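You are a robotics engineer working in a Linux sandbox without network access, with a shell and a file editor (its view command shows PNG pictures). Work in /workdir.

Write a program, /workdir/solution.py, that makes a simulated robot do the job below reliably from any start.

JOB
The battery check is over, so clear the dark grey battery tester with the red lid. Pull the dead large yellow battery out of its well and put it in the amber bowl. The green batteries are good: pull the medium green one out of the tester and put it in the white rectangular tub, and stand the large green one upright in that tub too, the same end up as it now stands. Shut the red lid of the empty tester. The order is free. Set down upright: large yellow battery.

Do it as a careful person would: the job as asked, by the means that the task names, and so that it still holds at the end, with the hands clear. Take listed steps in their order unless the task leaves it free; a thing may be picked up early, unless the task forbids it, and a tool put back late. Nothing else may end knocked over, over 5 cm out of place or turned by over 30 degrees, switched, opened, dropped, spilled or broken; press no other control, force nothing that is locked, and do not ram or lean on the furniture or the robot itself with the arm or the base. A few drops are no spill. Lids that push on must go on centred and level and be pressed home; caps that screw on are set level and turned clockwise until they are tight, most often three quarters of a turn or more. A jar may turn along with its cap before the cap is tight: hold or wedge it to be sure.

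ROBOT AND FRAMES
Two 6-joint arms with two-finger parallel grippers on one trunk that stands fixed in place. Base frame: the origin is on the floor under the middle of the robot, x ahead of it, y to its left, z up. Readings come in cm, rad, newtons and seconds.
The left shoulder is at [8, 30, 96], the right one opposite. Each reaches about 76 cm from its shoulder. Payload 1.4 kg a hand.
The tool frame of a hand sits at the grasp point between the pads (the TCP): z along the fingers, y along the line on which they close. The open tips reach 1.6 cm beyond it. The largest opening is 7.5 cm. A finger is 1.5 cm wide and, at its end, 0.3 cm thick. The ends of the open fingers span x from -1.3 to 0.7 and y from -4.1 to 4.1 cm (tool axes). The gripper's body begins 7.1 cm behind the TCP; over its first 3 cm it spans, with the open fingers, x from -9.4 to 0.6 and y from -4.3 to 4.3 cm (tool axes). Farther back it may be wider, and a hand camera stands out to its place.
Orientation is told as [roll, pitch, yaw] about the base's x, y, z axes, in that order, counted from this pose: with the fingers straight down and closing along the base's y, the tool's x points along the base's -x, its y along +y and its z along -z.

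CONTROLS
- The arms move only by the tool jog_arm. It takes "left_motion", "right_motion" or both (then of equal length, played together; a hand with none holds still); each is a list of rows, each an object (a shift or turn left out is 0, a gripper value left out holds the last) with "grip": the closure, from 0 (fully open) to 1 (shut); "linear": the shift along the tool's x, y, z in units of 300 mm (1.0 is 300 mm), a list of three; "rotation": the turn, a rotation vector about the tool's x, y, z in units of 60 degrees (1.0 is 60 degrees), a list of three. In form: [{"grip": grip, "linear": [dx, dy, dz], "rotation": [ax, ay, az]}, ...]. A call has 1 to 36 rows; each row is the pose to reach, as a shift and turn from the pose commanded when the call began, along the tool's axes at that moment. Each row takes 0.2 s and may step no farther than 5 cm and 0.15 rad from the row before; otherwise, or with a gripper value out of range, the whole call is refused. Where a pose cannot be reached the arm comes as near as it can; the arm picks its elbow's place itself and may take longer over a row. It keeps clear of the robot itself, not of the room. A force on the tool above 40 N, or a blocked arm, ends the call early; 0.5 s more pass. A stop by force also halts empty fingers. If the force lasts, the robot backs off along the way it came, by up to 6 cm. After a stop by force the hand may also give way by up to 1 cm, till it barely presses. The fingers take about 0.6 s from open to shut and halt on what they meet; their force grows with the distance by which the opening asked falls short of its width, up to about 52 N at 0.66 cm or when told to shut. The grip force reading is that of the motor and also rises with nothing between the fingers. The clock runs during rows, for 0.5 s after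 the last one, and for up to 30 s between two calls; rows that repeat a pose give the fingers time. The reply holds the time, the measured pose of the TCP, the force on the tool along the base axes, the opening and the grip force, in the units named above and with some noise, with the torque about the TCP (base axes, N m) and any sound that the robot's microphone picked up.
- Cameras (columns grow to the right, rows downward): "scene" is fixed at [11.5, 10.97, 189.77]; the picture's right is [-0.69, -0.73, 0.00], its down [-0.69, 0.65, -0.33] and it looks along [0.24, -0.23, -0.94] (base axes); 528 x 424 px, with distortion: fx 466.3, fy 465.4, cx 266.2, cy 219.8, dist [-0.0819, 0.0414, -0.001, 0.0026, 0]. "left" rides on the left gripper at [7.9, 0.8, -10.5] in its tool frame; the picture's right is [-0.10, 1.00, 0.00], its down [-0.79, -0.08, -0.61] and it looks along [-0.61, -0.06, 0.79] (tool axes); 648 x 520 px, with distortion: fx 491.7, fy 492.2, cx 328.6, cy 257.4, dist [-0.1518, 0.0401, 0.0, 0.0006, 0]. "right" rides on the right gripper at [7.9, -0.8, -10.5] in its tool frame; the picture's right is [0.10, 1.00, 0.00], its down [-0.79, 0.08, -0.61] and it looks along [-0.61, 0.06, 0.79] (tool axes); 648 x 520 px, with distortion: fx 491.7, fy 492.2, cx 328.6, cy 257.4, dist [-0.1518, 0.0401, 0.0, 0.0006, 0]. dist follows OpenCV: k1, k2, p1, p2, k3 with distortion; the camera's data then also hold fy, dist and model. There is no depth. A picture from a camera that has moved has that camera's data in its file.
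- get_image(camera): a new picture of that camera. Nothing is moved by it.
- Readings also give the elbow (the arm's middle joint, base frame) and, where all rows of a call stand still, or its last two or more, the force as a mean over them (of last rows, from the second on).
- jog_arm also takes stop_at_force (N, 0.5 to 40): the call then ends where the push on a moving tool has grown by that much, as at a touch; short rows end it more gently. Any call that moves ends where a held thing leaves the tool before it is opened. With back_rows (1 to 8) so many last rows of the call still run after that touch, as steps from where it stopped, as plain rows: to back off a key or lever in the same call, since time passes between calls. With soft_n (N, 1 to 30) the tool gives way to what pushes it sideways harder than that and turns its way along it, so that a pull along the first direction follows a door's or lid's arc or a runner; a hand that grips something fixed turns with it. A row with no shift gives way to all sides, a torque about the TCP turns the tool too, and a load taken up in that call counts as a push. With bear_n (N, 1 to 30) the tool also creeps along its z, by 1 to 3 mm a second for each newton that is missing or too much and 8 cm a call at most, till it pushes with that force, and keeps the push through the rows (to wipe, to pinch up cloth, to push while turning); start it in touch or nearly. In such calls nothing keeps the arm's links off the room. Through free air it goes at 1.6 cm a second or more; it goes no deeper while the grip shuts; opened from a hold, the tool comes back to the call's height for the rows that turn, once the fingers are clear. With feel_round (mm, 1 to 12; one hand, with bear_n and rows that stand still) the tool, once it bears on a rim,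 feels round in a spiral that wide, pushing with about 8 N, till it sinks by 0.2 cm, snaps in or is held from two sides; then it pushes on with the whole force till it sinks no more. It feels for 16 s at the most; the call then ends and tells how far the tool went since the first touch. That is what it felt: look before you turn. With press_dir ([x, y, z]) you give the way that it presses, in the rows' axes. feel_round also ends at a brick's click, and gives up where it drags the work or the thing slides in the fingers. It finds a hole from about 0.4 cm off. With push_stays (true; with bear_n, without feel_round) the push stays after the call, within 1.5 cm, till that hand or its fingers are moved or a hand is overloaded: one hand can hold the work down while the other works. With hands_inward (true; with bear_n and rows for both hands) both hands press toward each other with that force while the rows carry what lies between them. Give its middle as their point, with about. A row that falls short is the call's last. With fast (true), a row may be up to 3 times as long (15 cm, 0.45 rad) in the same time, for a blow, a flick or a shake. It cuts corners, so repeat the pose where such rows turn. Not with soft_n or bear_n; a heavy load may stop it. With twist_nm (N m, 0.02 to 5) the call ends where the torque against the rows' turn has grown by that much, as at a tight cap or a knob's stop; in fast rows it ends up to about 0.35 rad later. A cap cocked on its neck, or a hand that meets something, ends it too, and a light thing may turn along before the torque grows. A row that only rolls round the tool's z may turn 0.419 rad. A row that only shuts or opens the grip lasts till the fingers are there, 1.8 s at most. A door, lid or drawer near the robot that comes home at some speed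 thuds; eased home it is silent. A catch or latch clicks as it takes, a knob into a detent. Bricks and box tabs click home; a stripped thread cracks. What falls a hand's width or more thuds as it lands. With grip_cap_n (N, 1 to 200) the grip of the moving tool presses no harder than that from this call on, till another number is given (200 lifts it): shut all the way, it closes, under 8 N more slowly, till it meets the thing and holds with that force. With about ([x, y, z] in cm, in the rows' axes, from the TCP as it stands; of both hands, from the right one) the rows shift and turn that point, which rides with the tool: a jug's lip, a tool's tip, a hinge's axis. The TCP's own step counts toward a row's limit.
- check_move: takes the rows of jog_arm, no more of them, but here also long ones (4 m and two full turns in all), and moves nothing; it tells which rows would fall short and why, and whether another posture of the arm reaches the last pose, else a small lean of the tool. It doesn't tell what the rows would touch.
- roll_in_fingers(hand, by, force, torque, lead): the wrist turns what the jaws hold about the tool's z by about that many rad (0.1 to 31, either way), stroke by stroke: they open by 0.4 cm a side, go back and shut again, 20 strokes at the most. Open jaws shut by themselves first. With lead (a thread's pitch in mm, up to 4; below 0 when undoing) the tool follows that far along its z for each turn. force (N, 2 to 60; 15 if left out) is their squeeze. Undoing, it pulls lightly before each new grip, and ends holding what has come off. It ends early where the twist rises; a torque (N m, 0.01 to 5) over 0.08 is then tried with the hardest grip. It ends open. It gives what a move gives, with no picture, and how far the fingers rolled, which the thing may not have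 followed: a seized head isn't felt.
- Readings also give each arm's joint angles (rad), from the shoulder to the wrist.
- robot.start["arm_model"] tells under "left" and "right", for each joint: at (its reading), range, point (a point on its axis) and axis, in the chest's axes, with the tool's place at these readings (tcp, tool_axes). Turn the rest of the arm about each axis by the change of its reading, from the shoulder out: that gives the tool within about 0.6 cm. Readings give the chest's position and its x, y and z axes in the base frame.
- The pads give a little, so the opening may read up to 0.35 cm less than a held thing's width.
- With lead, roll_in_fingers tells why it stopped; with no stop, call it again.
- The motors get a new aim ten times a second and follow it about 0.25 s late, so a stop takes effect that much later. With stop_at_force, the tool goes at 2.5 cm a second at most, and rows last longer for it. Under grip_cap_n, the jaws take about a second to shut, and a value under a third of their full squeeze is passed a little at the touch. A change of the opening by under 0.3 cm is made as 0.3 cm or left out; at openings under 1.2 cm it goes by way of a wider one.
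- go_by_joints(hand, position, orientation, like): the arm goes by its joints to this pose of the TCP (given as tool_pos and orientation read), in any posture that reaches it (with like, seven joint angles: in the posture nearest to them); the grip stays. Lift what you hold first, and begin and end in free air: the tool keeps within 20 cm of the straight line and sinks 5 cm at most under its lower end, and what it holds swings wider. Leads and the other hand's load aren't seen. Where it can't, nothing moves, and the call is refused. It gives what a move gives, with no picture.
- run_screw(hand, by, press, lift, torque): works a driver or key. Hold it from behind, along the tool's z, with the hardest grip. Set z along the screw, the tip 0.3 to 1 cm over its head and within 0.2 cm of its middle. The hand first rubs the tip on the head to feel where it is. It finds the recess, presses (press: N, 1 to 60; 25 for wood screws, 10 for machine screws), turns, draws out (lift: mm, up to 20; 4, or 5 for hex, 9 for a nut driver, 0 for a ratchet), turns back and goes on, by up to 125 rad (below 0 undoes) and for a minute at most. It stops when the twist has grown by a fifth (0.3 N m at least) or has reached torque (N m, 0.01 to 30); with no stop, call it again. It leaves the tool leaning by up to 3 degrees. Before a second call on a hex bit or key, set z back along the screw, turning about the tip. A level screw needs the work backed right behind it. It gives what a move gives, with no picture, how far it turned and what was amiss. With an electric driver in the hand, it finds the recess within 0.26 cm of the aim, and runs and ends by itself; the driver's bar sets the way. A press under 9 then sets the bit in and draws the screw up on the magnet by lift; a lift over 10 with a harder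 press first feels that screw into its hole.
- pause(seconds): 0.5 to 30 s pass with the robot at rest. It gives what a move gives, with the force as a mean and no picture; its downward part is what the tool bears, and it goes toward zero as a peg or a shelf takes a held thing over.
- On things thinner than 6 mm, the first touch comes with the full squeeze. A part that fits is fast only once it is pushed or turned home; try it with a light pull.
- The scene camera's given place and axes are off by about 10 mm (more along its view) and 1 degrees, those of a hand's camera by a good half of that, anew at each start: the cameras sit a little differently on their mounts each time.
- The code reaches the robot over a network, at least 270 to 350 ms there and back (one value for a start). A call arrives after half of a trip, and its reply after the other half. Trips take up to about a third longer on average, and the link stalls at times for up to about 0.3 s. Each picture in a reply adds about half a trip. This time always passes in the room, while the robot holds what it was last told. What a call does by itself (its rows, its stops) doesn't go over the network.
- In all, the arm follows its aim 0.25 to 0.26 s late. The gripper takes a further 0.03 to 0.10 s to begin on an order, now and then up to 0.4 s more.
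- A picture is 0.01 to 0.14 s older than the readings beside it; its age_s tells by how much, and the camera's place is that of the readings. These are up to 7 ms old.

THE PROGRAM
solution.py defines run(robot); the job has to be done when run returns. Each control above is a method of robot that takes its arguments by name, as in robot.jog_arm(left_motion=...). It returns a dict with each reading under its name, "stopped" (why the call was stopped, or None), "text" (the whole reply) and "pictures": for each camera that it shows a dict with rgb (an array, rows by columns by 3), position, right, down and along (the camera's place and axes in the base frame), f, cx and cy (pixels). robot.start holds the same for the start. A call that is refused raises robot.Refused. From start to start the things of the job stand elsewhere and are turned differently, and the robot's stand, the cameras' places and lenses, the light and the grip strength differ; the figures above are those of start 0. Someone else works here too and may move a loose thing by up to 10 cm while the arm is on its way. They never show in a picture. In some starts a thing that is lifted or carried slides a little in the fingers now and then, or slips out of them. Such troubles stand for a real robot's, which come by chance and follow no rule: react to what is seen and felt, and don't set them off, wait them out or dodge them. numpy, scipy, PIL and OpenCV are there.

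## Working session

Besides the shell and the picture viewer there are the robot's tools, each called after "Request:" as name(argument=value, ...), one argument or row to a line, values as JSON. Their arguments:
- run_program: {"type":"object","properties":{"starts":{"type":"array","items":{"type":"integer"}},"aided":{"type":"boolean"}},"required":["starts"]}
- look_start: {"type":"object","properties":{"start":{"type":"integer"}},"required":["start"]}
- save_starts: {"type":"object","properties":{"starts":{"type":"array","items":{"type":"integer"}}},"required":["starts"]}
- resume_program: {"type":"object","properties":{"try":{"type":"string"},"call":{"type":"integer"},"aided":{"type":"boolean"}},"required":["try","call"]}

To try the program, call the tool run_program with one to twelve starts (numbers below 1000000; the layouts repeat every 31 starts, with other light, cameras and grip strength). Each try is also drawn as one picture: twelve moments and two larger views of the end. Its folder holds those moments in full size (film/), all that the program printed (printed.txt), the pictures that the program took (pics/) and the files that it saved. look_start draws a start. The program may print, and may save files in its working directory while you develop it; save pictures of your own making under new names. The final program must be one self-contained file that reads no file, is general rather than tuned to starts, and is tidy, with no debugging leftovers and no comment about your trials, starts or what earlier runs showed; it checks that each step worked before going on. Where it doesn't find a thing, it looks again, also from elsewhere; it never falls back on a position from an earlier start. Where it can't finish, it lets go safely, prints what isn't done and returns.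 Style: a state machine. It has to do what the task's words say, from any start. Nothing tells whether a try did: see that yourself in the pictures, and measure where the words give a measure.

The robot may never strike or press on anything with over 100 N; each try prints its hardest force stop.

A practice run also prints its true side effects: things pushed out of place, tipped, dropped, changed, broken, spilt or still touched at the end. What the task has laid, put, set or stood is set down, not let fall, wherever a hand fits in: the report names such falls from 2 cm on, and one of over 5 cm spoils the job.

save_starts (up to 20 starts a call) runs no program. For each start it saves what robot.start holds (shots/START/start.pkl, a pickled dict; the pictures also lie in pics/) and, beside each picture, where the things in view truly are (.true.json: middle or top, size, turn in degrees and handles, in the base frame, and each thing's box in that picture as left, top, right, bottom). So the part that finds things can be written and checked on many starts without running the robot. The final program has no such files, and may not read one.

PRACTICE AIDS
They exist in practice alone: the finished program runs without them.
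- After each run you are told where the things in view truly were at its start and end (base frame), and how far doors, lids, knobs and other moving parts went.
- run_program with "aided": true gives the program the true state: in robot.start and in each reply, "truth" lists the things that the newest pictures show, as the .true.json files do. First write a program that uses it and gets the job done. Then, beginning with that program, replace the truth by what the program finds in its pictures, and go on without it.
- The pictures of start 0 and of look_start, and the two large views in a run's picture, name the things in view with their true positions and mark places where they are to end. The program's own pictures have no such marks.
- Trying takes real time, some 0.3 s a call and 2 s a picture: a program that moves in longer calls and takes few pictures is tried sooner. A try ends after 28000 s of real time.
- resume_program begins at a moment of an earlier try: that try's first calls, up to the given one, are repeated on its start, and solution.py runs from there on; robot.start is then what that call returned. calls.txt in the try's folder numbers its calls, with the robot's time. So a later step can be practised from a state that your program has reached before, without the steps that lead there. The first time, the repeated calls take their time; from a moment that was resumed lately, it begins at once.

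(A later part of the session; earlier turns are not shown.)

View /workdir/v/a.png

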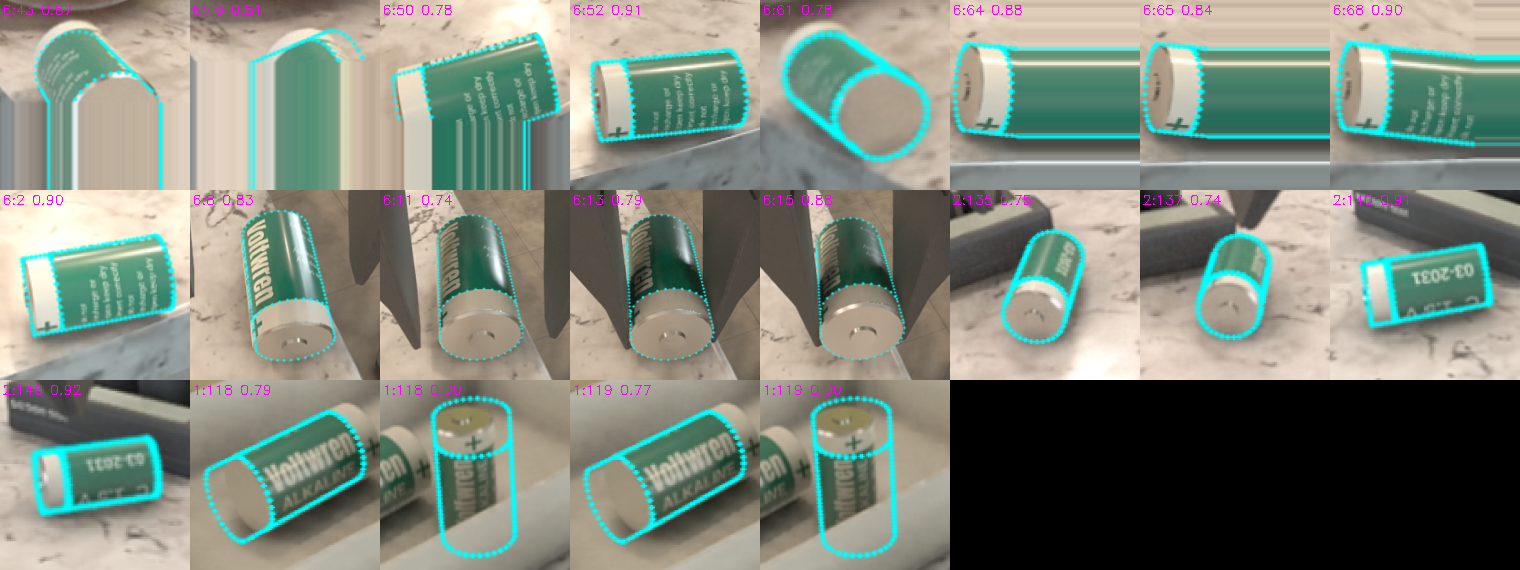

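```bash
cd /workdir; ls; ls src dev; wc -l src/*; cat mk.sh; cat src/10_geometry.py src/20_arm.py
```

```text
__pycache__
dev
hm.py
mk.sh
mont.py
ov.py
pics
runs
shots
solution.py
src
start0
summ.py
v
zoom.py
dev:
G.pkl
_all.py
a10.py
a7.py
a8.py
a9.py
base.py
cases.py
crop.py
data.py
e1.py
e10.py
e11.py
e2.py
e3.py
e4.py
e5.py
e6.py
e7.py
e8.py
e9.py
edge.py
fing.py
kin.py
lib.py
mount.pkl
ov.py
pics.py
reach.py
replay.py
s1.py
s2.py
s3.py
spy.py
stub.py
t1.py
t2.py
t3.py
t4.py
t5.py
t6.py
t7.py
t8.py
tmodel.py

src:
10_geometry.py
20_arm.py
30_vision.py
40_things.py
50_scene.py
60_plan.py
70_job.py
   93 src/10_geometry.py
  198 src/20_arm.py
  306 src/30_vision.py
  183 src/40_things.py
  121 src/50_scene.py
  152 src/60_plan.py
  323 src/70_job.py
 1376 total
#!/bin/sh
# usage: mk.sh [final | extra files...]
cd /workdir
if [ "$1" = final ]; then cat src/[0-9]*.py > solution.py
else cat src/[0-9]*.py "$@" dev/spy.py > solution.py; fi
python3 -m py_compile solution.py && wc -l solution.py
"""Clear the battery tester: sort the three batteries and shut the lid.

The scene camera maps the counter. The hand cameras find the batteries, guide the
grasps and check every step. Lengths are in cm, angles in rad, all in the base frame.
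"""
from collections import namedtuple
from copy import copy

import cv2
import numpy as np
from scipy.ndimage import map_coordinates
from scipy.optimize import least_squares
from scipy.spatial.transform import Rotation

UP = np.array([0.0, 0.0, 1.0])
FINGERS_DOWN = np.diag([-1.0, 1.0, -1.0])
COUNTER = 91.4
FULL_OPENING = 7.5
DEG = np.pi / 180


class Setback(Exception):
    """A step did not work as planned."""


# ---------------------------------------------------------------- geometry

def rot(vector):
    return cv2.Rodrigues(np.array(vector, float))[0]


def rotvec(matrix):
    return Rotation.from_matrix(matrix).as_rotvec()


def norm(vector):
    return np.linalg.norm(vector, axis=-1)


def unit(vector):
    return vector / (norm(vector)[..., None] + 1e-12)


def wrap(angle):
    return (angle + np.pi) % (2 * np.pi) - np.pi


def heading(yaw):
    return np.array([np.cos(yaw), np.sin(yaw), 0.0])


def bearing(vector):
    return np.arctan2(vector[1], vector[0])


def tool_axes(yaw, tilt):
    """Axes of a tool whose fingers lean by tilt from straight down toward the heading yaw."""
    return rot(yaw * UP) @ rot([0, -tilt, 0]) @ FINGERS_DOWN


class Pose(namedtuple("Pose", "p R")):
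    """A place and its axes."""

    def __matmul__(self, other):
        return Pose(self.p + self.R @ other.p, self.R @ other.R)

    def inverse(self):
        return Pose(-self.R.T @ self.p, self.R.T)

    def outer(self, points):
        return np.asarray(points, float) @ self.R.T + self.p

    def inner(self, points):
        return (np.asarray(points, float) - self.p) @ self.R

    def shifted(self, by):
        return Pose(self.p + by, self.R)

    def turned(self, by, pivot):
        turn = rot(by)
        return Pose(pivot + turn @ (self.p - pivot), turn @ self.R)

    def toward(self, other, share):
        return Pose(self.p + share * (other.p - self.p), self.R @ rot(share * rotvec(self.R.T @ other.R)))


ORIGIN = Pose(np.zeros(3), np.eye(3))


def level(place, yaw=0.0):
    return Pose(np.array(place, float), rot(yaw * UP))


# ---------------------------------------------------------------- arms

class Arm:
    """Kinematics of one arm, built from the robot's own arm model."""

    def __init__(self, model, chest):
        real = norm(np.array(model["axis"])) > 0.5
        self.at = np.array(model["at"])[real]
        self.range = np.array(model["range"])[real]
        self.points = np.array(model["point"])[real] + chest
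        self.axes = unit(np.array(model["axis"])[real])
        self.tool = Pose(np.array(model["tcp"]) + chest, rot(rotvec(np.array(model["tool_axes"]).T)))
        base, shoulder, elbow, forearm, hand, roll = self.points
        wrist = hand + self.axes[4] * ((roll - hand) @ self.axes[4])
        self.base, self.wrist = base, self.tool.inner(wrist)
        self.shoulder = norm((shoulder - base)[:2]), shoulder[2]
        self.links = norm(np.diff([shoulder, elbow, forearm, wrist], axis=0))
        self.zero = self.angles(self.tool)[0]
        self.signs = np.array([np.sign(wrap(self.angles(self.forward(self.at + step))[0] - self.zero) @ step)
                               for step in 0.01 * np.eye(6)])

    def angles(self, pose):
        upper, fore, last = self.links
        wrist = pose.outer(self.wrist)
        swing = bearing(wrist - self.base)
        out, fingers = heading(swing), pose.R[:, 2]
        pitch = np.arctan2(fingers[2], fingers @ out)
        side = np.arcsin(np.clip(fingers[1] * out[0] - fingers[0] * out[1], -1, 1))
        far = (wrist - self.base) @ out - self.shoulder[0] - last * np.cos(pitch)
        high = wrist[2] - self.shoulder[1] - last * np.sin(pitch)
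        span = np.hypot(far, high)
        bend = np.arccos(np.clip((span ** 2 - upper ** 2 - fore ** 2) / (2 * upper * fore), -1, 1))
        lift = np.arctan2(high, far) + np.arctan2(fore * np.sin(bend), upper + fore * np.cos(bend))
        across = np.cos(pitch) * UP - np.sin(pitch) * out
        roll = np.arctan2(across @ pose.R[:, 1], -across @ pose.R[:, 0])
        return np.array([swing, lift, bend, pitch - lift + bend, side, roll]), upper + fore - span

    def inverse(self, pose):
        """Joint angles for a pose, and the reach that is left over."""
        angles, spare = self.angles(pose)
        return self.at + self.signs * wrap(angles - self.zero), spare

    def chain(self, joints):
        """How each link has moved from where the model has it."""
        links = [ORIGIN]
        for point, axis, turn in zip(self.points, self.axes, joints - self.at):
            links.append(links[-1] @ ORIGIN.turned(axis * turn, point))
        return links[1:]

    def forward(self, joints):
        return self.chain(joints)[-1] @ self.tool

    def skeleton(self, joints):
        return np.array([link.outer(point) for link, point in zip(self.chain(joints), self.points)])


class Hand:
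    """One hand. Its poses are true ones: the readings with the measured errors taken out."""

    FRICTION = np.array([0.004, 0.010, 0.007, 0.006, 0.005, 0.005])
    STIFFNESS = np.array([8000, 8000, 8000, 1200, 1200, 1200])
    ERRORS = np.array([0.01, 0.01, 0.01, 0.05, 0.03, 0.05, 2.5, 2.5, 0.4])

    def __init__(self, robot, side):
        self.robot, self.side, self.reply = robot, side, robot.start
        self.arm = Arm(robot.start["arm_model"][side], np.array(robot.start["chest position"]))
        self.told_mount = self.read_pose().inverse() @ camera_pose(robot.start["pictures"][side])
        self.mount = self.told_mount
        self.offsets, self.shift = np.zeros(6), np.zeros(3)
        self.calibrated = False
        self.resync()

    def read_pose(self):
        axes = Rotation.from_euler("xyz", self.reply[self.side + "_orientation"]).as_matrix()
        return Pose(np.array(self.reply[self.side + "_tool_pos"], float), axes @ FINGERS_DOWN)

    def resync(self):
        """Take the pose that is read as the one commanded, as after a call that ended early."""
        self.command = self.read_pose()
        self.joints = self.arm.inverse(self.command)[0]
        self.sag, self.drag = np.zeros(6), np.zeros(6)

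    def true(self, joints):
        return self.arm.forward(joints + self.offsets).shifted(self.shift)

    @property
    def pose(self):
        return self.true(self.arm.inverse(self.read_pose())[0])

    @property
    def goal(self):
        return self.true(self.joints)

    @property
    def width(self):
        return self.reply[self.side + "_width"]

    def body(self):
        """Centres and radii of spheres that cover the arm and the hand."""
        pose = self.pose
        bones = self.arm.skeleton(self.solve(pose)[0] + self.offsets) + self.shift
        bones = np.insert(bones, 5, 1.9 * bones[4] - 0.9 * pose.outer(self.arm.wrist), 0)
        spheres = [(point, 4.6) for ends in zip(bones, bones[1:]) for point in np.linspace(*ends, 7)]
        return spheres + [(pose.outer(sphere[:3]), sphere[3] + 0.6) for sphere in hand_spheres(self.width)]

    def solve(self, pose):
        """Joint readings for a pose, and how far inside the arm's range it lies (cm)."""
        joints, spare = self.arm.inverse(pose.shifted(-self.shift))
        joints = joints - self.offsets
        room = min((joints - self.arm.range[:, 0]).min(), (self.arm.range[:, 1] - joints).min())
        return joints, min(spare, 20 * room)

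    def margin(self, *poses):
        return min(self.solve(pose)[1] for pose in poses)

    def radial(self, point):
        return bearing(point - self.arm.base)

    def play(self, path, opening=None, **options):
        """Run through joint goals, one a row, leading each by the friction that it has to overcome."""
        for first in range(0, len(path), 36):
            rows, start = [], self.command
            for joints in path[first:first + 36]:
                self.drag = np.clip(self.drag + joints - self.joints, -self.FRICTION, self.FRICTION)
                self.joints = joints
                aim = np.clip(joints + self.sag + self.drag, *(self.arm.range + [0.03, -0.03]).T)
                self.command = self.arm.forward(aim)
                step = start.inverse() @ self.command
                rows.append({"linear": list(step.p / 30), "rotation": list(rotvec(step.R) / (60 * DEG))})
                if opening is not None:
                    rows[-1]["grip"] = 1 - opening / FULL_OPENING
            try:
                self.reply = self.robot.jog_arm(**{self.side + "_motion": rows}, **options)
            except self.robot.Refused as refusal:
                self.resync()
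                raise Setback(f"a move was refused: {refusal}")
            if self.reply["stopped"] or "out of reach" in self.reply["text"]:
                self.resync()
                raise Setback(f"the {self.side} arm stopped: {self.reply['stopped'] or 'out of reach'}")

    def move(self, *poses, pace=2.0, opening=None):
        """Go in straight lines through the poses, by pace cm a row."""
        path, start = [], self.goal
        for end in poses:
            rows = int(1 + max(norm(end.p - start.p) / pace, norm(rotvec(start.R.T @ end.R)) / (0.04 * pace)))
            for row in range(1, rows + 1):
                joints, margin = self.solve(start.toward(end, row / rows))
                if margin < 0:
                    raise Setback(f"a pose is beyond the {self.side} arm")
                path.append(joints)
            start = end
        self.play(path, opening)

    def swing(self, pose, opening=None):
        """Go to a pose by the joints, in free air."""
        joints, start = self.solve(pose)[0], self.goal
        rows = int(2 + max(norm(pose.p - start.p) / 2.5, np.abs(joints - self.joints).max() / 0.06,
                           norm(rotvec(start.R.T @ pose.R)) / 0.08))
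        self.play(list(np.linspace(self.joints, joints, rows + 1)[1:]), opening)

    def settle(self, within=0.15):
        """Take out what friction and load leave between the goal and the pose that is read."""
        for _ in range(4):
            if norm(self.pose.p - self.goal.p) < within:
                break
            error = self.joints - self.arm.inverse(self.read_pose())[0]
            self.sag = np.clip(self.sag + 0.8 * error, -0.06, 0.06)
            self.play([self.joints])

    def grip(self, opening):
        self.play([self.joints] * 3, opening)

    def press(self, force):
        """Bear down with that force and ease off again. Each joint is led by what it will yield."""
        self.resync()
        rest = self.joints
        levers = np.array([self.arm.forward(rest + step).p[2] - self.command.p[2] for step in 1e-4 * np.eye(6)]) / 1e-4
        forces = np.r_[np.linspace(0, force, int(force / 4) + 2)[1:], force]
        self.play([rest - now * levers / self.STIFFNESS for now in np.r_[forces, forces[::-1], 0]])

    def look(self):
        picture = self.robot.get_image(camera=self.side)["pictures"][self.side]
        joints = self.arm.inverse(camera_pose(picture) @ self.told_mount.inverse())[0]
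        return HandView(picture, self, joints)

    def calibrate(self, view, seen, known):
        """Find the errors of the readings from a thing that was seen at one pose and stands at another."""
        from_tool = view.tool.inverse() @ seen

        def misfit(errors):
            now = self.arm.forward(view.joints + errors[:6]).shifted(errors[6:]) @ from_tool
            return np.r_[(now.p - known.p) / 0.1, rotvec(now.R @ known.R.T) / [0.005, 0.005, 0.03],
                         errors / self.ERRORS]

        errors = least_squares(misfit, np.zeros(9)).x
        self.offsets, self.shift, self.calibrated = errors[:6], errors[6:], True
```

```bash
cd /workdir; cat src/30_vision.py src/40_things.py
```

```text
# ---------------------------------------------------------------- pictures

LABEL_TINTS = {"green": (-2.2, 2.2, 0.0), "yellow": (-1.2, 2.7, -1.5)}


def camera_pose(picture):
    axes = np.c_[picture["right"], picture["down"], picture["along"]]
    return Pose(np.array(picture["position"], float), rot(rotvec(axes)))


def ramp(value, low, high):
    return np.clip((value - low) / (high - low), 0, 1)


def sample(image, pixels):
    return map_coordinates(image, [pixels[..., 1], pixels[..., 0]], order=1, mode="nearest")


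class View:
    """A picture with its camera's pose and a map for each colour that is looked for."""

    def __init__(self, picture, camera=None, blur=0.6):
        self.picture, self.camera = picture, camera or camera_pose(picture)
        self.focal = np.array([picture["f"], picture.get("fy", picture["f"])])
        self.centre = np.array([picture["cx"], picture["cy"]])
        self.dist = np.array(picture.get("dist", np.zeros(5)), float)
        self.image = image = cv2.GaussianBlur(picture["rgb"].astype(np.float32), (0, 0), blur)
        self.hidden, self.screens = np.zeros(image.shape[:2], bool), []
        r, g, b = np.moveaxis(image / (image.max(2, keepdims=True) + 12), 2, 0)
        light = np.log(image.mean(2) + 8) / 1.2
        self.maps = {
            "red": ramp(r - g - 0.6 * np.abs(g - b), 0.1, 0.36),
            "orange": ramp(r - b, 0.3, 0.5) * ramp(r - g, 0.1, 0.2) * ramp(g - b, 0.03, 0.1),
            "yellow": ramp(np.minimum(r, g) - b - 0.8 * np.maximum(np.abs(r - g) - 0.2, 0), 0.15, 0.5),
            "green": ramp(g - r - 1.5 * np.maximum(b - g, 0), 0.03, 0.28),
            "pale": light,
            "dark": -light,
            "bare": light,
        }

    def label_view(self, colour, distance):
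        """This view with a map for labels that far away: their print is filled in, their edges are unbiased."""
        size = 2 * int(0.4 * self.focal[0] / distance) + 1
        disc = cv2.getStructuringElement(cv2.MORPH_ELLIPSE, (size, size))
        tint = self.image @ np.float32(LABEL_TINTS[colour]) / (cv2.GaussianBlur(self.image.max(2), (0, 0), 10) + 12)
        view = copy(self)
        view.maps = {**self.maps, colour: cv2.morphologyEx(tint, cv2.MORPH_CLOSE, disc)}
        return view

    def project(self, points):
        local = self.camera.inner(points)
        depth = np.maximum(local[..., 2], 0.1)
        x, y = local[..., 0] / depth, local[..., 1] / depth
        k1, k2, p1, p2, k3 = self.dist
        r2 = np.minimum(x * x + y * y, 1.5)
        gain = 1 + r2 * (k1 + r2 * (k2 + r2 * k3))
        return self.centre + self.focal * np.stack([x * (gain + 2 * p1 * y) + p2 * (r2 + 2 * x * x),
                                                    y * (gain + 2 * p2 * x) + p1 * (r2 + 2 * y * y)], -1)

    def on_plane(self, pixel, height):
        """The point at that height which the pixel shows, or None if it looks over the plane."""
        flat = ((np.array(pixel, float) - self.centre) / self.focal).reshape(1, 1, 2)
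        ray = self.camera.R @ np.r_[cv2.undistortPoints(flat, np.eye(3), self.dist).ravel(), 1]
        length = (height - self.camera.p[2]) / (ray[2] or 1e-9)
        return self.camera.p + length * ray if 0 < length < 200 else None

    def shows(self, pixels):
        size = np.array(self.hidden.shape[::-1])
        column, row = np.moveaxis(np.clip(pixels, 0, size - 1).astype(int), -1, 0)
        return ((pixels > 2) & (pixels < size - 3)).all(-1) & ~self.hidden[row, column]

    def screened(self, points):
        """Which of these points lie behind one of the things listed as screens."""
        behind = np.zeros(len(points), bool)
        for model, pose in self.screens:
            eye = pose.inner(self.camera.p)
            for part in model.parts:
                length = part.hit(eye, pose.inner(points) - eye)
                behind |= (length > 0) & (length < 1)
        return behind

    def sees(self, points):
        return self.shows(self.project(points)) & ~self.screened(points)


class HandView(View):
    """A picture from a hand camera, in which the gripper hides a part."""

    def __init__(self, picture, hand, joints):
        super().__init__(picture, blur=0.9)
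        self.hand, self.joints, self.width = hand, joints, hand.width
        self.place()

    def place(self):
        """Set the camera's pose and the gripper's mask from the hand's present calibration."""
        self.tool = self.hand.true(self.joints)
        self.camera = self.tool @ self.hand.mount
        mask = np.zeros(self.hidden.shape, np.uint8)
        for corners in Fingers(self.width).faces():
            rim = np.vstack([np.linspace(a, b, 6) for a, b in zip(corners, np.roll(corners, -1, 0))])
            cv2.fillPoly(mask, [self.project(self.tool.outer(rim)).astype(np.int32)], 1)
        self.hidden = cv2.dilate(mask, np.ones((7, 7), np.uint8)) > 0


# ---------------------------------------------------------------- shapes

class Box:
    def __init__(self, colour, low, high, pose=ORIGIN):
        self.colour, self.ends, self.pose = colour, np.array([low, high], float), pose

    def hit(self, eye, rays):
        rays = rays @ self.pose.R
        along = (self.ends - self.pose.inner(eye))[:, None] / np.where(np.abs(rays) < 1e-9, 1e-9, rays)
        enter, leave = along.min(0).max(1), along.max(0).min(1)
        return np.where(enter <= leave, enter, np.inf)

    def edges(self, eye):
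        points, ways = [], []
        for axis, way in enumerate(np.eye(3)):
            low, high = self.ends[:, axis]
            steps = np.linspace(low, high, max(2, int((high - low) / 0.4) + 1))[1:-1]
            for picks in ((0, 0), (0, 1), (1, 0), (1, 1)):
                corner = self.ends[np.roll((0,) + picks, axis), range(3)] * (1 - way)
                points.append(corner + steps[:, None] * way)
                ways.append(np.tile(way, (len(steps), 1)))
        return self.pose.outer(np.vstack(points)), np.vstack(ways) @ self.pose.R.T


class Cylinder:
    def __init__(self, colour, radius, low, high, centre=(0, 0)):
        self.colour, self.radius, self.ends, self.centre = colour, radius, (low, high), np.r_[centre, 0.0]

    def hit(self, eye, rays):
        eye = eye - self.centre
        a, b = (rays[:, :2] ** 2).sum(1) + 1e-12, rays[:, :2] @ eye[:2]
        square = b * b - a * (eye[:2] @ eye[:2] - self.radius ** 2)
        half = np.sqrt(np.maximum(square, 0))
        caps = (np.array(self.ends) - eye[2])[:, None] / np.where(np.abs(rays[:, 2]) < 1e-9, 1e-9, rays[:, 2])
        enter, leave = np.maximum((-b - half) / a, caps.min(0)), np.minimum((half - b) / a, caps.max(0))
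        return np.where((square > 0) & (enter <= leave), enter, np.inf)

    def edges(self, eye):
        eye = eye - self.centre
        graze = np.arccos(min(1, self.radius / (norm(eye[:2]) + 1e-9)))
        heights = np.linspace(*self.ends, max(4, int((self.ends[1] - self.ends[0]) / 0.2) + 2))[1:-1]
        angles = bearing(eye) + np.linspace(0, 2 * np.pi, 32, endpoint=False)
        ring = np.c_[np.cos(angles), np.sin(angles), 0 * angles]
        points = [self.radius * heading(bearing(eye) + turn) + heights[:, None] * UP for turn in (-graze, graze)]
        points += [self.radius * ring + end * UP for end in self.ends]
        ways = [np.tile(UP, (2 * len(heights), 1))] + [np.cross(UP, ring)] * 2
        return np.vstack(points) + self.centre, np.vstack(ways)


class Model:
    """Coloured solids. Where two colours meet in a view, the first of them in COLOURS marks the edge.

    A bare part may be lighter or darker than what lies behind it; a plain one only hides things.
    """

    COLOURS = ("red", "yellow", "green", "pale", "dark", "bare", "plain")
    DARK, BARE, PLAIN = 4, 5, 6

    def __init__(self, parts):
        self.parts = parts
        self.ranks = np.array([self.COLOURS.index(part.colour) for part in parts])

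    def cast(self, eye, points):
        """Colour rank and index of the part that each line of sight meets first; past the last if none."""
        lengths = np.array([part.hit(eye, points - eye) for part in self.parts])
        first, met = lengths.argmin(0), np.isfinite(lengths.min(0))
        return np.where(met, self.ranks[first], len(self.COLOURS)), np.where(met, first, len(self.parts))

    def outline(self, eye):
        """Points on the edges seen from eye, the way out of their colour, and that colour's rank."""
        edges = [part.edges(eye) for part in self.parts]
        points = np.vstack([edge[0] for edge in edges])
        owner = np.repeat(range(len(edges)), [len(edge[0]) for edge in edges])
        normals = unit(np.cross(np.vstack([edge[1] for edge in edges]), points - eye))
        (a, part_a), (b, part_b) = self.cast(eye, points + 0.01 * normals), self.cast(eye, points - 0.01 * normals)
        first, second = np.minimum(a, b), np.maximum(a, b)
        keep = (a != b) & ((part_a == owner) | (part_b == owner)) & (first < self.PLAIN)
        keep &= (first != self.DARK) | (second != self.PLAIN)
        return points[keep], (normals * np.where(a < b, -1, 1)[:, None])[keep], first[keep]


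class Fingers:
    """The outline of the two fingers as the hand's own camera sees it, in the tool frame."""

    CORNERS = np.array([[-5.26, 0, -5.0], [-0.66, 0, 1.57], [0.63, 0, 1.6], [0.63, 0.27, 1.6],
                        [0.66, 0.74, -1.11], [0.68, 2.55, -5.5], [0.68, 2.6, -7.5], [0.68, 0, -7.5]])
    POINTS_PER_EDGE = (16, 3, 2, 8, 10)

    def __init__(self, width):
        self.sides = [(self.CORNERS + [0, width / 2, 0]) * [1, side, 1] for side in (-1, 1)]

    def faces(self):
        palm = np.array([[0.6, -6, -5.9], [0.6, 6, -5.9], [0.6, 6, -10], [0.6, -6, -10]])
        return self.sides + [corners[[0, 1, 2, 7]] for corners in self.sides] + [palm]

    def outline(self, eye):
        points, normals = [], []
        for side, corners in zip((-1, 1), self.sides):
            for a, b, count in zip(corners, corners[1:], self.POINTS_PER_EDGE):
                points.append(np.linspace(a, b, 2 * count + 1)[1::2])
                normals.append(side * unit(np.cross(b - a, points[-1] - eye)))
        points = np.vstack(points)
        return points, np.vstack(normals), np.full(len(points), Model.DARK)


# ---------------------------------------------------------------- fitting shapes to pictures

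def trace(view, model, pose):
    """The model's outline in the picture: its points, their pixels, outward normals and colour ranks."""
    points, normals, ranks = model.outline(pose.inner(view.camera.p))
    pixels = view.project(pose.outer(points))
    return points, pixels, unit(view.project(pose.outer(points + 0.05 * normals)) - pixels), ranks


def find_edges(view, model, pose, reach):
    """Look across the outline for the edges. Gives points, edge pixels, normals and edge strengths."""
    points, pixels, normals, ranks = trace(view, model, pose)
    seen = view.sees(pose.outer(points))
    points, pixels, normals, ranks = points[seen], pixels[seen], normals[seen], ranks[seen]
    steps = np.arange(-reach - 1, reach + 1.01, 0.5)
    profile = np.zeros((len(points), len(steps)))
    for rank in set(ranks):
        own = ranks == rank
        profile[own] = sample(view.maps[Model.COLOURS[rank]], pixels[own, None] + steps[:, None] * normals[own, None])
    fall, steps = profile[:, :-4] - profile[:, 4:], steps[2:-2]
    fall[ranks == Model.BARE] = 2 * np.abs(fall[ranks == Model.BARE])
    best = np.clip((fall * np.exp(-0.5 * (steps / reach) ** 2)).argmax(1), 1, len(steps) - 2)
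    before, peak, after = (fall[range(len(best)), best + k] for k in (-1, 0, 1))
    offset = steps[best] + 0.25 * np.clip((before - after) / np.minimum(before - 2 * peak + after, -1e-9), -2, 2)
    strength = ramp(peak, 0.06, 0.25) * np.where(ranks > 2, 0.6, 1)
    return points, pixels + offset[:, None] * normals, normals, strength


def fit(sights, pose, pivot, spread, reaches=(16, 12, 8, 5, 4, 3), start=None):
    """Move a pose until the models lie on their edges in the (view, model) sights.

    The rows of spread are the likely shifts and turns (about pivot). The search begins at
    the place of start, if given. Gives the pose and the share of the outline that was found.
    """
    def moved(amounts):
        twist = amounts @ spread
        return pose.turned(twist[3:], pivot).shifted(twist[:3])

    def gaps(amounts):
        now = moved(amounts)
        return np.concatenate([((view.project(now.outer(points)) - pixels) * normals).sum(1)
                               for (view, _), (points, pixels, normals, _) in zip(sights, edges)])

    amounts, free = np.linalg.pinv(spread[:, :3].T) @ ((start or pose).p - pose.p), np.eye(len(spread))
    for reach in reaches:
        edges = [find_edges(view, model, moved(amounts), reach) for view, model in sights]
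        strength = np.concatenate([edge[3] for edge in edges])
        if len(strength) < 20:
            return pose, 0.0
        for _ in range(3):
            gap = gaps(amounts)
            slope = np.array([gaps(amounts + 1e-3 * step) - gap for step in free]) / 1e-3
            weighted = slope * strength ** 2 / ((reach / 4) ** 2 + gap ** 2)
            amounts = amounts - np.linalg.solve(weighted @ slope.T + free, weighted @ gap + amounts)
    return moved(amounts), np.mean((np.abs(gaps(amounts)) < reaches[-1] / 2) & (strength > 0.15))


def spread_of(shifts, turns, axes=np.eye(3)):
    return np.diag(np.r_[shifts, turns]) @ np.kron(np.eye(2), axes.T)


def slide(view, model, pose, span, cell):
    """The pixel shift, within span, at which the model's outline meets most contrast, and that contrast."""
    points, pixels, normals, ranks = trace(view, model, pose)
    ranks = np.where(view.screened(pose.outer(points)), -1, ranks)
    count = int(span / cell)
    score = np.zeros((2 * count + 1,) * 2)
    for rank in set(ranks) - {-1}:
        image = cv2.GaussianBlur(view.maps[Model.COLOURS[rank]], (0, 0), 0.7 * cell)[::cell, ::cell]
        free = ~view.hidden[::cell, ::cell]
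        image, free = (np.pad(layer, 2 * count + 3) for layer in (image * (0.4 if rank > 2 else 1), free))
        for pixel, normal in zip(pixels[ranks == rank] / cell + count + 3, normals[ranks == rank]):
            ends = np.round([pixel - 1.5 * normal, pixel + 1.5 * normal]).astype(int)
            if ends.min() >= 0 and (ends.max(0) + 2 * count < image.shape[::-1]).all():
                inner, outer = (np.s_[row:row + 2 * count + 1, column:column + 2 * count + 1] for column, row in ends)
                contrast = (image[inner] - image[outer]) * (free[inner] & free[outer])
                score += np.abs(contrast) if rank == Model.BARE else contrast
    row, column = np.unravel_index(score.argmax(), score.shape)
    return (np.array([column, row]) - count) * cell, score.max() / max(len(pixels), 1)


def fit_mount(hand, views):
    """Measure where the hand's camera sits from the outline of the fingers in its pictures."""
    grid = np.stack(np.meshgrid(*[np.arange(-2, 2.01, 0.2)] * 3), -1).reshape(-1, 3)
    score, sights = -0.4 * norm(grid) ** 2, []
    for view in views:
        view, fingers = View(view.picture, hand.told_mount, blur=1.0), Fingers(view.width)
        points, _, normals, _ = trace(view, fingers, ORIGIN)
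        pixels = view.project(points + grid[:, None])
        contrast = sample(view.maps["dark"], pixels - 5 * normals) - sample(view.maps["dark"], pixels + 5 * normals)
        score += np.clip(contrast, -0.2, 0.5).sum(1)
        sights.append((view, fingers))
    start = ORIGIN.shifted(grid[score.argmax()])
    tool, found = fit(sights, start, hand.told_mount.p, spread_of([0.6] * 3, [0.012] * 3), (14, 10, 6, 4, 3))
    return tool.inverse() @ hand.told_mount, found


# ---------------------------------------------------------------- the things of the job

class Cell:
    """A battery. Its pose is that of its middle, with z toward the banded end."""

    def __init__(self, name, colour, radius, length, label, well, home, upright):
        self.name, self.colour, self.radius, self.length = name, colour, radius, length
        self.label, self.well, self.home, self.upright = label, well, home, upright
        self.in_well, self.pose, self.done, self.setbacks = well is not None, None, False, 0
        self.model = Model(self.parts(np.zeros(3), "bare"))

    def parts(self, middle, ends):
        """The label, the band above it and the metal foot."""
        foot, top = middle[2] - self.length / 2, middle[2] + self.length / 2
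        return [Cylinder(self.colour, self.radius, foot + 0.04, foot + self.label, middle[:2]),
                Cylinder(ends, self.radius, foot + self.label, top - 0.15, middle[:2]),
                Cylinder(ends, self.radius - 0.03, foot, foot + 0.04, middle[:2])]


class Tester:
    """The battery tester. Its frame lies on the counter under the lid's hinge, x pointing behind it."""

    HINGE = np.array([0, 0, 7.7])
    MIDDLE = np.array([-3, 0, 5.0])
    LID_OPEN = 100 * DEG
    BODY = [Box("dark", [-7.89, -5.97, 0], [0.38, 5.97, 1.07]),
            Box("dark", [-7.89, -5.97, 1], [-5.93, 5.97, 2.52]),
            Box("dark", [-0.4, -2.93, 1], [0.4, 2.93, 7.2]),
            Box("pale", [-7.6, -5.21, 2.52], [-5.83, 1.55, 2.54]),
            Cylinder("dark", 2.13, 1, 2.79, (-3, 3.4)),
            Cylinder("dark", 1.68, 1, 3.93, (-3, -0.8)),
            Cylinder("dark", 1.08, 1, 3.8, (-3, -4.09))]

    def __init__(self):
        self.pose, self.lid = None, self.LID_OPEN

    def lid_parts(self, angle):
        pose = Pose(self.HINGE, rot([0, angle, 0]))
        return [Box("red", [-4.56, -5.51, -0.11], [0.29, 5.51, 0.15], pose),
                Box("red", [-6.17, -1.44, -0.11], [-4.46, 1.44, 0.15], pose)]

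    def on_lid(self, angle, far):
        """The point of the lid's middle line that far from the hinge, in the tester's frame."""
        return self.HINGE + far * np.array([-np.cos(angle), 0, np.sin(angle)])

    def lid_middle(self):
        return self.on_lid(self.lid, 2.5)

    def model(self, cells, lid=None):
        held = [part for cell in cells if cell.in_well for part in cell.parts(cell.well, "plain")]
        return Model(self.BODY + self.lid_parts(self.lid if lid is None else lid) + held)


class Tub:
    """The white rectangular tub, with its long side along x."""

    HALF = np.array([10.0, 7.0])
    HEIGHT, FLOOR = 4.0, 0.4
    WALLS = Model([Box("plain", [-10, -7, 0], [10, -6.7, 4]), Box("plain", [-10, 6.7, 0], [10, 7, 4]),
                   Box("plain", [-10, -7, 0], [-9.7, 7, 4]), Box("plain", [9.7, -7, 0], [10, 7, 4])])

    def __init__(self):
        self.pose = None

    def spots(self):
        return self.pose.outer([[x, y, self.FLOOR] for x in (-5.5, -4, -2, 0, 2, 4, 5.5) for y in (-2.5, 0, 2.5)])

    def depth(self, points):
        """How far inside the rim the points lie, seen from above."""
        return (self.HALF - np.abs(self.pose.inner(points)[..., :2])).min(-1)


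class Bowl:
    """The shallow amber bowl."""

    RADIUS, HEIGHT, FLOOR = 9.8, 4.5, 0.9

    def __init__(self):
        self.pose = None

    def spots(self):
        ring = [2 * heading(angle) for angle in np.arange(8) * 45 * DEG]
        return self.pose.outer([0 * UP] + ring) + self.FLOOR * UP

    def depth(self, points):
        """How far inside the rim the points lie, seen from above."""
        return self.RADIUS - norm(self.pose.inner(points)[..., :2])


def job_cells():
    return [Cell("large green battery", "green", 1.62, 6.1, 4.8, None, "tub", True),
            Cell("large yellow battery", "yellow", 1.62, 6.1, 4.85, np.array([-3, 3.4, 4.25]), "bowl", True),
            Cell("medium green battery", "green", 1.27, 5.0, 3.9, np.array([-3, -0.8, 4.8]), "tub", False)]


def sight_tester(view, model, guess, span):
    """Fit the tester in a hand's picture, searching span pixels round the guess."""
    shift, _ = slide(view, model, guess, span, 4)
    middle = guess.outer(Tester.MIDDLE)
    turn = view.camera.R @ (np.array([-shift[1], shift[0], 0]) / view.focal[0])
    guess = guess.turned(turn, view.camera.p)
    return fit([(view, model)], guess, guess.outer(Tester.MIDDLE), spread_of([1.5] * 3, [0.08] * 3))


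def sight_cell(view, cell, guess, shifts, turns, axes=np.eye(3)):
    """Fit a battery in a hand's picture near a guess; shifts and turns (in these axes) tell how near."""
    ray = guess.p - view.camera.p
    pixels_per_cm = view.focal[0] / norm(ray)
    labels, spread = view.label_view(cell.colour, norm(ray)), spread_of(shifts, turns, axes)
    starts = []
    for scale in (0.86, 0.93, 1, 1.07, 1.15):
        start = guess.shifted((scale - 1) * ray)
        shift, contrast = slide(labels, cell.model, start, 1.5 * pixels_per_cm, max(2, int(pixels_per_cm / 12)))
        starts.append((contrast, start.shifted(view.camera.R[:, :2] @ shift * scale / pixels_per_cm)))
    reaches = np.maximum(3, np.round(pixels_per_cm * np.array([0.4, 0.3, 0.2, 0.14, 0.1])))
    pose, found = max((fit([(labels, cell.model)], guess, guess.p, spread, reaches, start)
                       for _, start in sorted(starts, key=lambda pair: pair[0])[-3:]), key=lambda pair: pair[1])
    return pose, found * (colour_share(view, cell.model, pose, 0) > 0.4)


def stands(pose):
    return pose.R[2, 2] > 0.8


def sight_resting(view, cell, guess, doubt):
    """Fit a battery that stands or lies within doubt cm of a guess."""
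    turns = [0.02, 0.02, 0] if stands(guess) else [0.06, 0.06, 0.25]
    pose, found = sight_cell(view, cell, guess, [doubt, doubt, 0.6], turns)
    return level(pose.p) if stands(guess) else pose, found


def end_for_end(cell, pose):
    """The pose that leaves the label where it is and has the band at its other end."""
    return pose.turned(np.pi * pose.R[:, 0], pose.outer([0, 0, (cell.label - cell.length) / 2]))


def band_contrast(view, cell, pose):
    """How clearly the outline of the band shows, for telling the two ends of a lying battery apart."""
    points, pixels, normals, ranks = trace(view, cell.model, pose)
    band = (ranks == Model.BARE) & (points[:, 2] > cell.label - cell.length / 2 + 0.3) & view.sees(pose.outer(points))
    if band.sum() < 8:
        return None
    across = pixels[band, None] + np.arange(-4, 4.1, 0.5)[:, None] * normals[band, None]
    profile = sample(view.maps["bare"], across)
    fall = profile[:, :-4] - profile[:, 4:]
    near = np.exp(-0.5 * (norm(points[band, None] - points[band]) / 0.35) ** 2)
    return np.minimum(np.abs(near @ fall / near.sum(1, keepdims=True)).max(1), 0.2).mean()


def spot_cell(view, cell, pixel, floor):
    """Fit a battery, standing or lying in any direction, to a patch of its colour."""
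    postures = [(np.eye(3), cell.label / 2)]
    postures += [(rot(yaw * UP) @ rot([0, 90 * DEG, 0]), cell.radius) for yaw in np.arange(0, 360, 20) * DEG]
    distance = norm(view.on_plane(pixel, floor + cell.radius) - view.camera.p)
    labels, pixels_per_cm, guesses = view.label_view(cell.colour, distance), view.focal[0] / distance, []
    for axes, height in postures:
        guess = Pose(view.on_plane(pixel, floor + height) + (cell.length - cell.label) / 2 * axes[:, 2], axes)
        shift, contrast = slide(labels, cell.model, guess, 2 * pixels_per_cm, max(2, int(pixels_per_cm / 7)))
        guesses.append((contrast, guess.shifted(view.on_plane(pixel + shift, floor + height) - view.on_plane(pixel, floor + height))))
    tried = guesses[:1] + sorted(guesses[1:], key=lambda pair: pair[0])[-2:]
    return max((sight_resting(view, cell, guess, 3) for _, guess in tried), key=lambda pair: pair[1])


def colour_share(view, model, pose, index):
    """How much of a round part shows its colour, where the picture should show that part."""
    part, eye = model.parts[index], pose.inner(view.camera.p)
    across = np.linspace(-0.8, 0.8, 7) * part.radius
    points = np.stack(np.meshgrid(across, across, np.linspace(*part.ends, 12)[1:-1]), -1).reshape(-1, 3)
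    points = points[norm(points[:, :2]) < 0.85 * part.radius] + part.centre
    pixels = view.project(pose.outer(points))
    seen = view.sees(pose.outer(points)) & (model.cast(eye, points)[1] == index)
    return np.mean(sample(view.maps[part.colour], pixels[seen]) > 0.35) if seen.sum() > 10 else 0.0


def blobs(view, colour, least):
    """Middle pixel and area of each patch of a colour, the largest first."""
    mask = ((view.maps[colour] > 0.4) & ~view.hidden).astype(np.uint8)
    mask = cv2.morphologyEx(mask, cv2.MORPH_CLOSE, np.ones((5, 5), np.uint8))
    _, _, stats, middles = cv2.connectedComponentsWithStats(mask)
    areas = stats[1:, cv2.CC_STAT_AREA]
    return [(middles[1 + i], areas[i]) for i in np.argsort(-areas) if areas[i] >= least]
```

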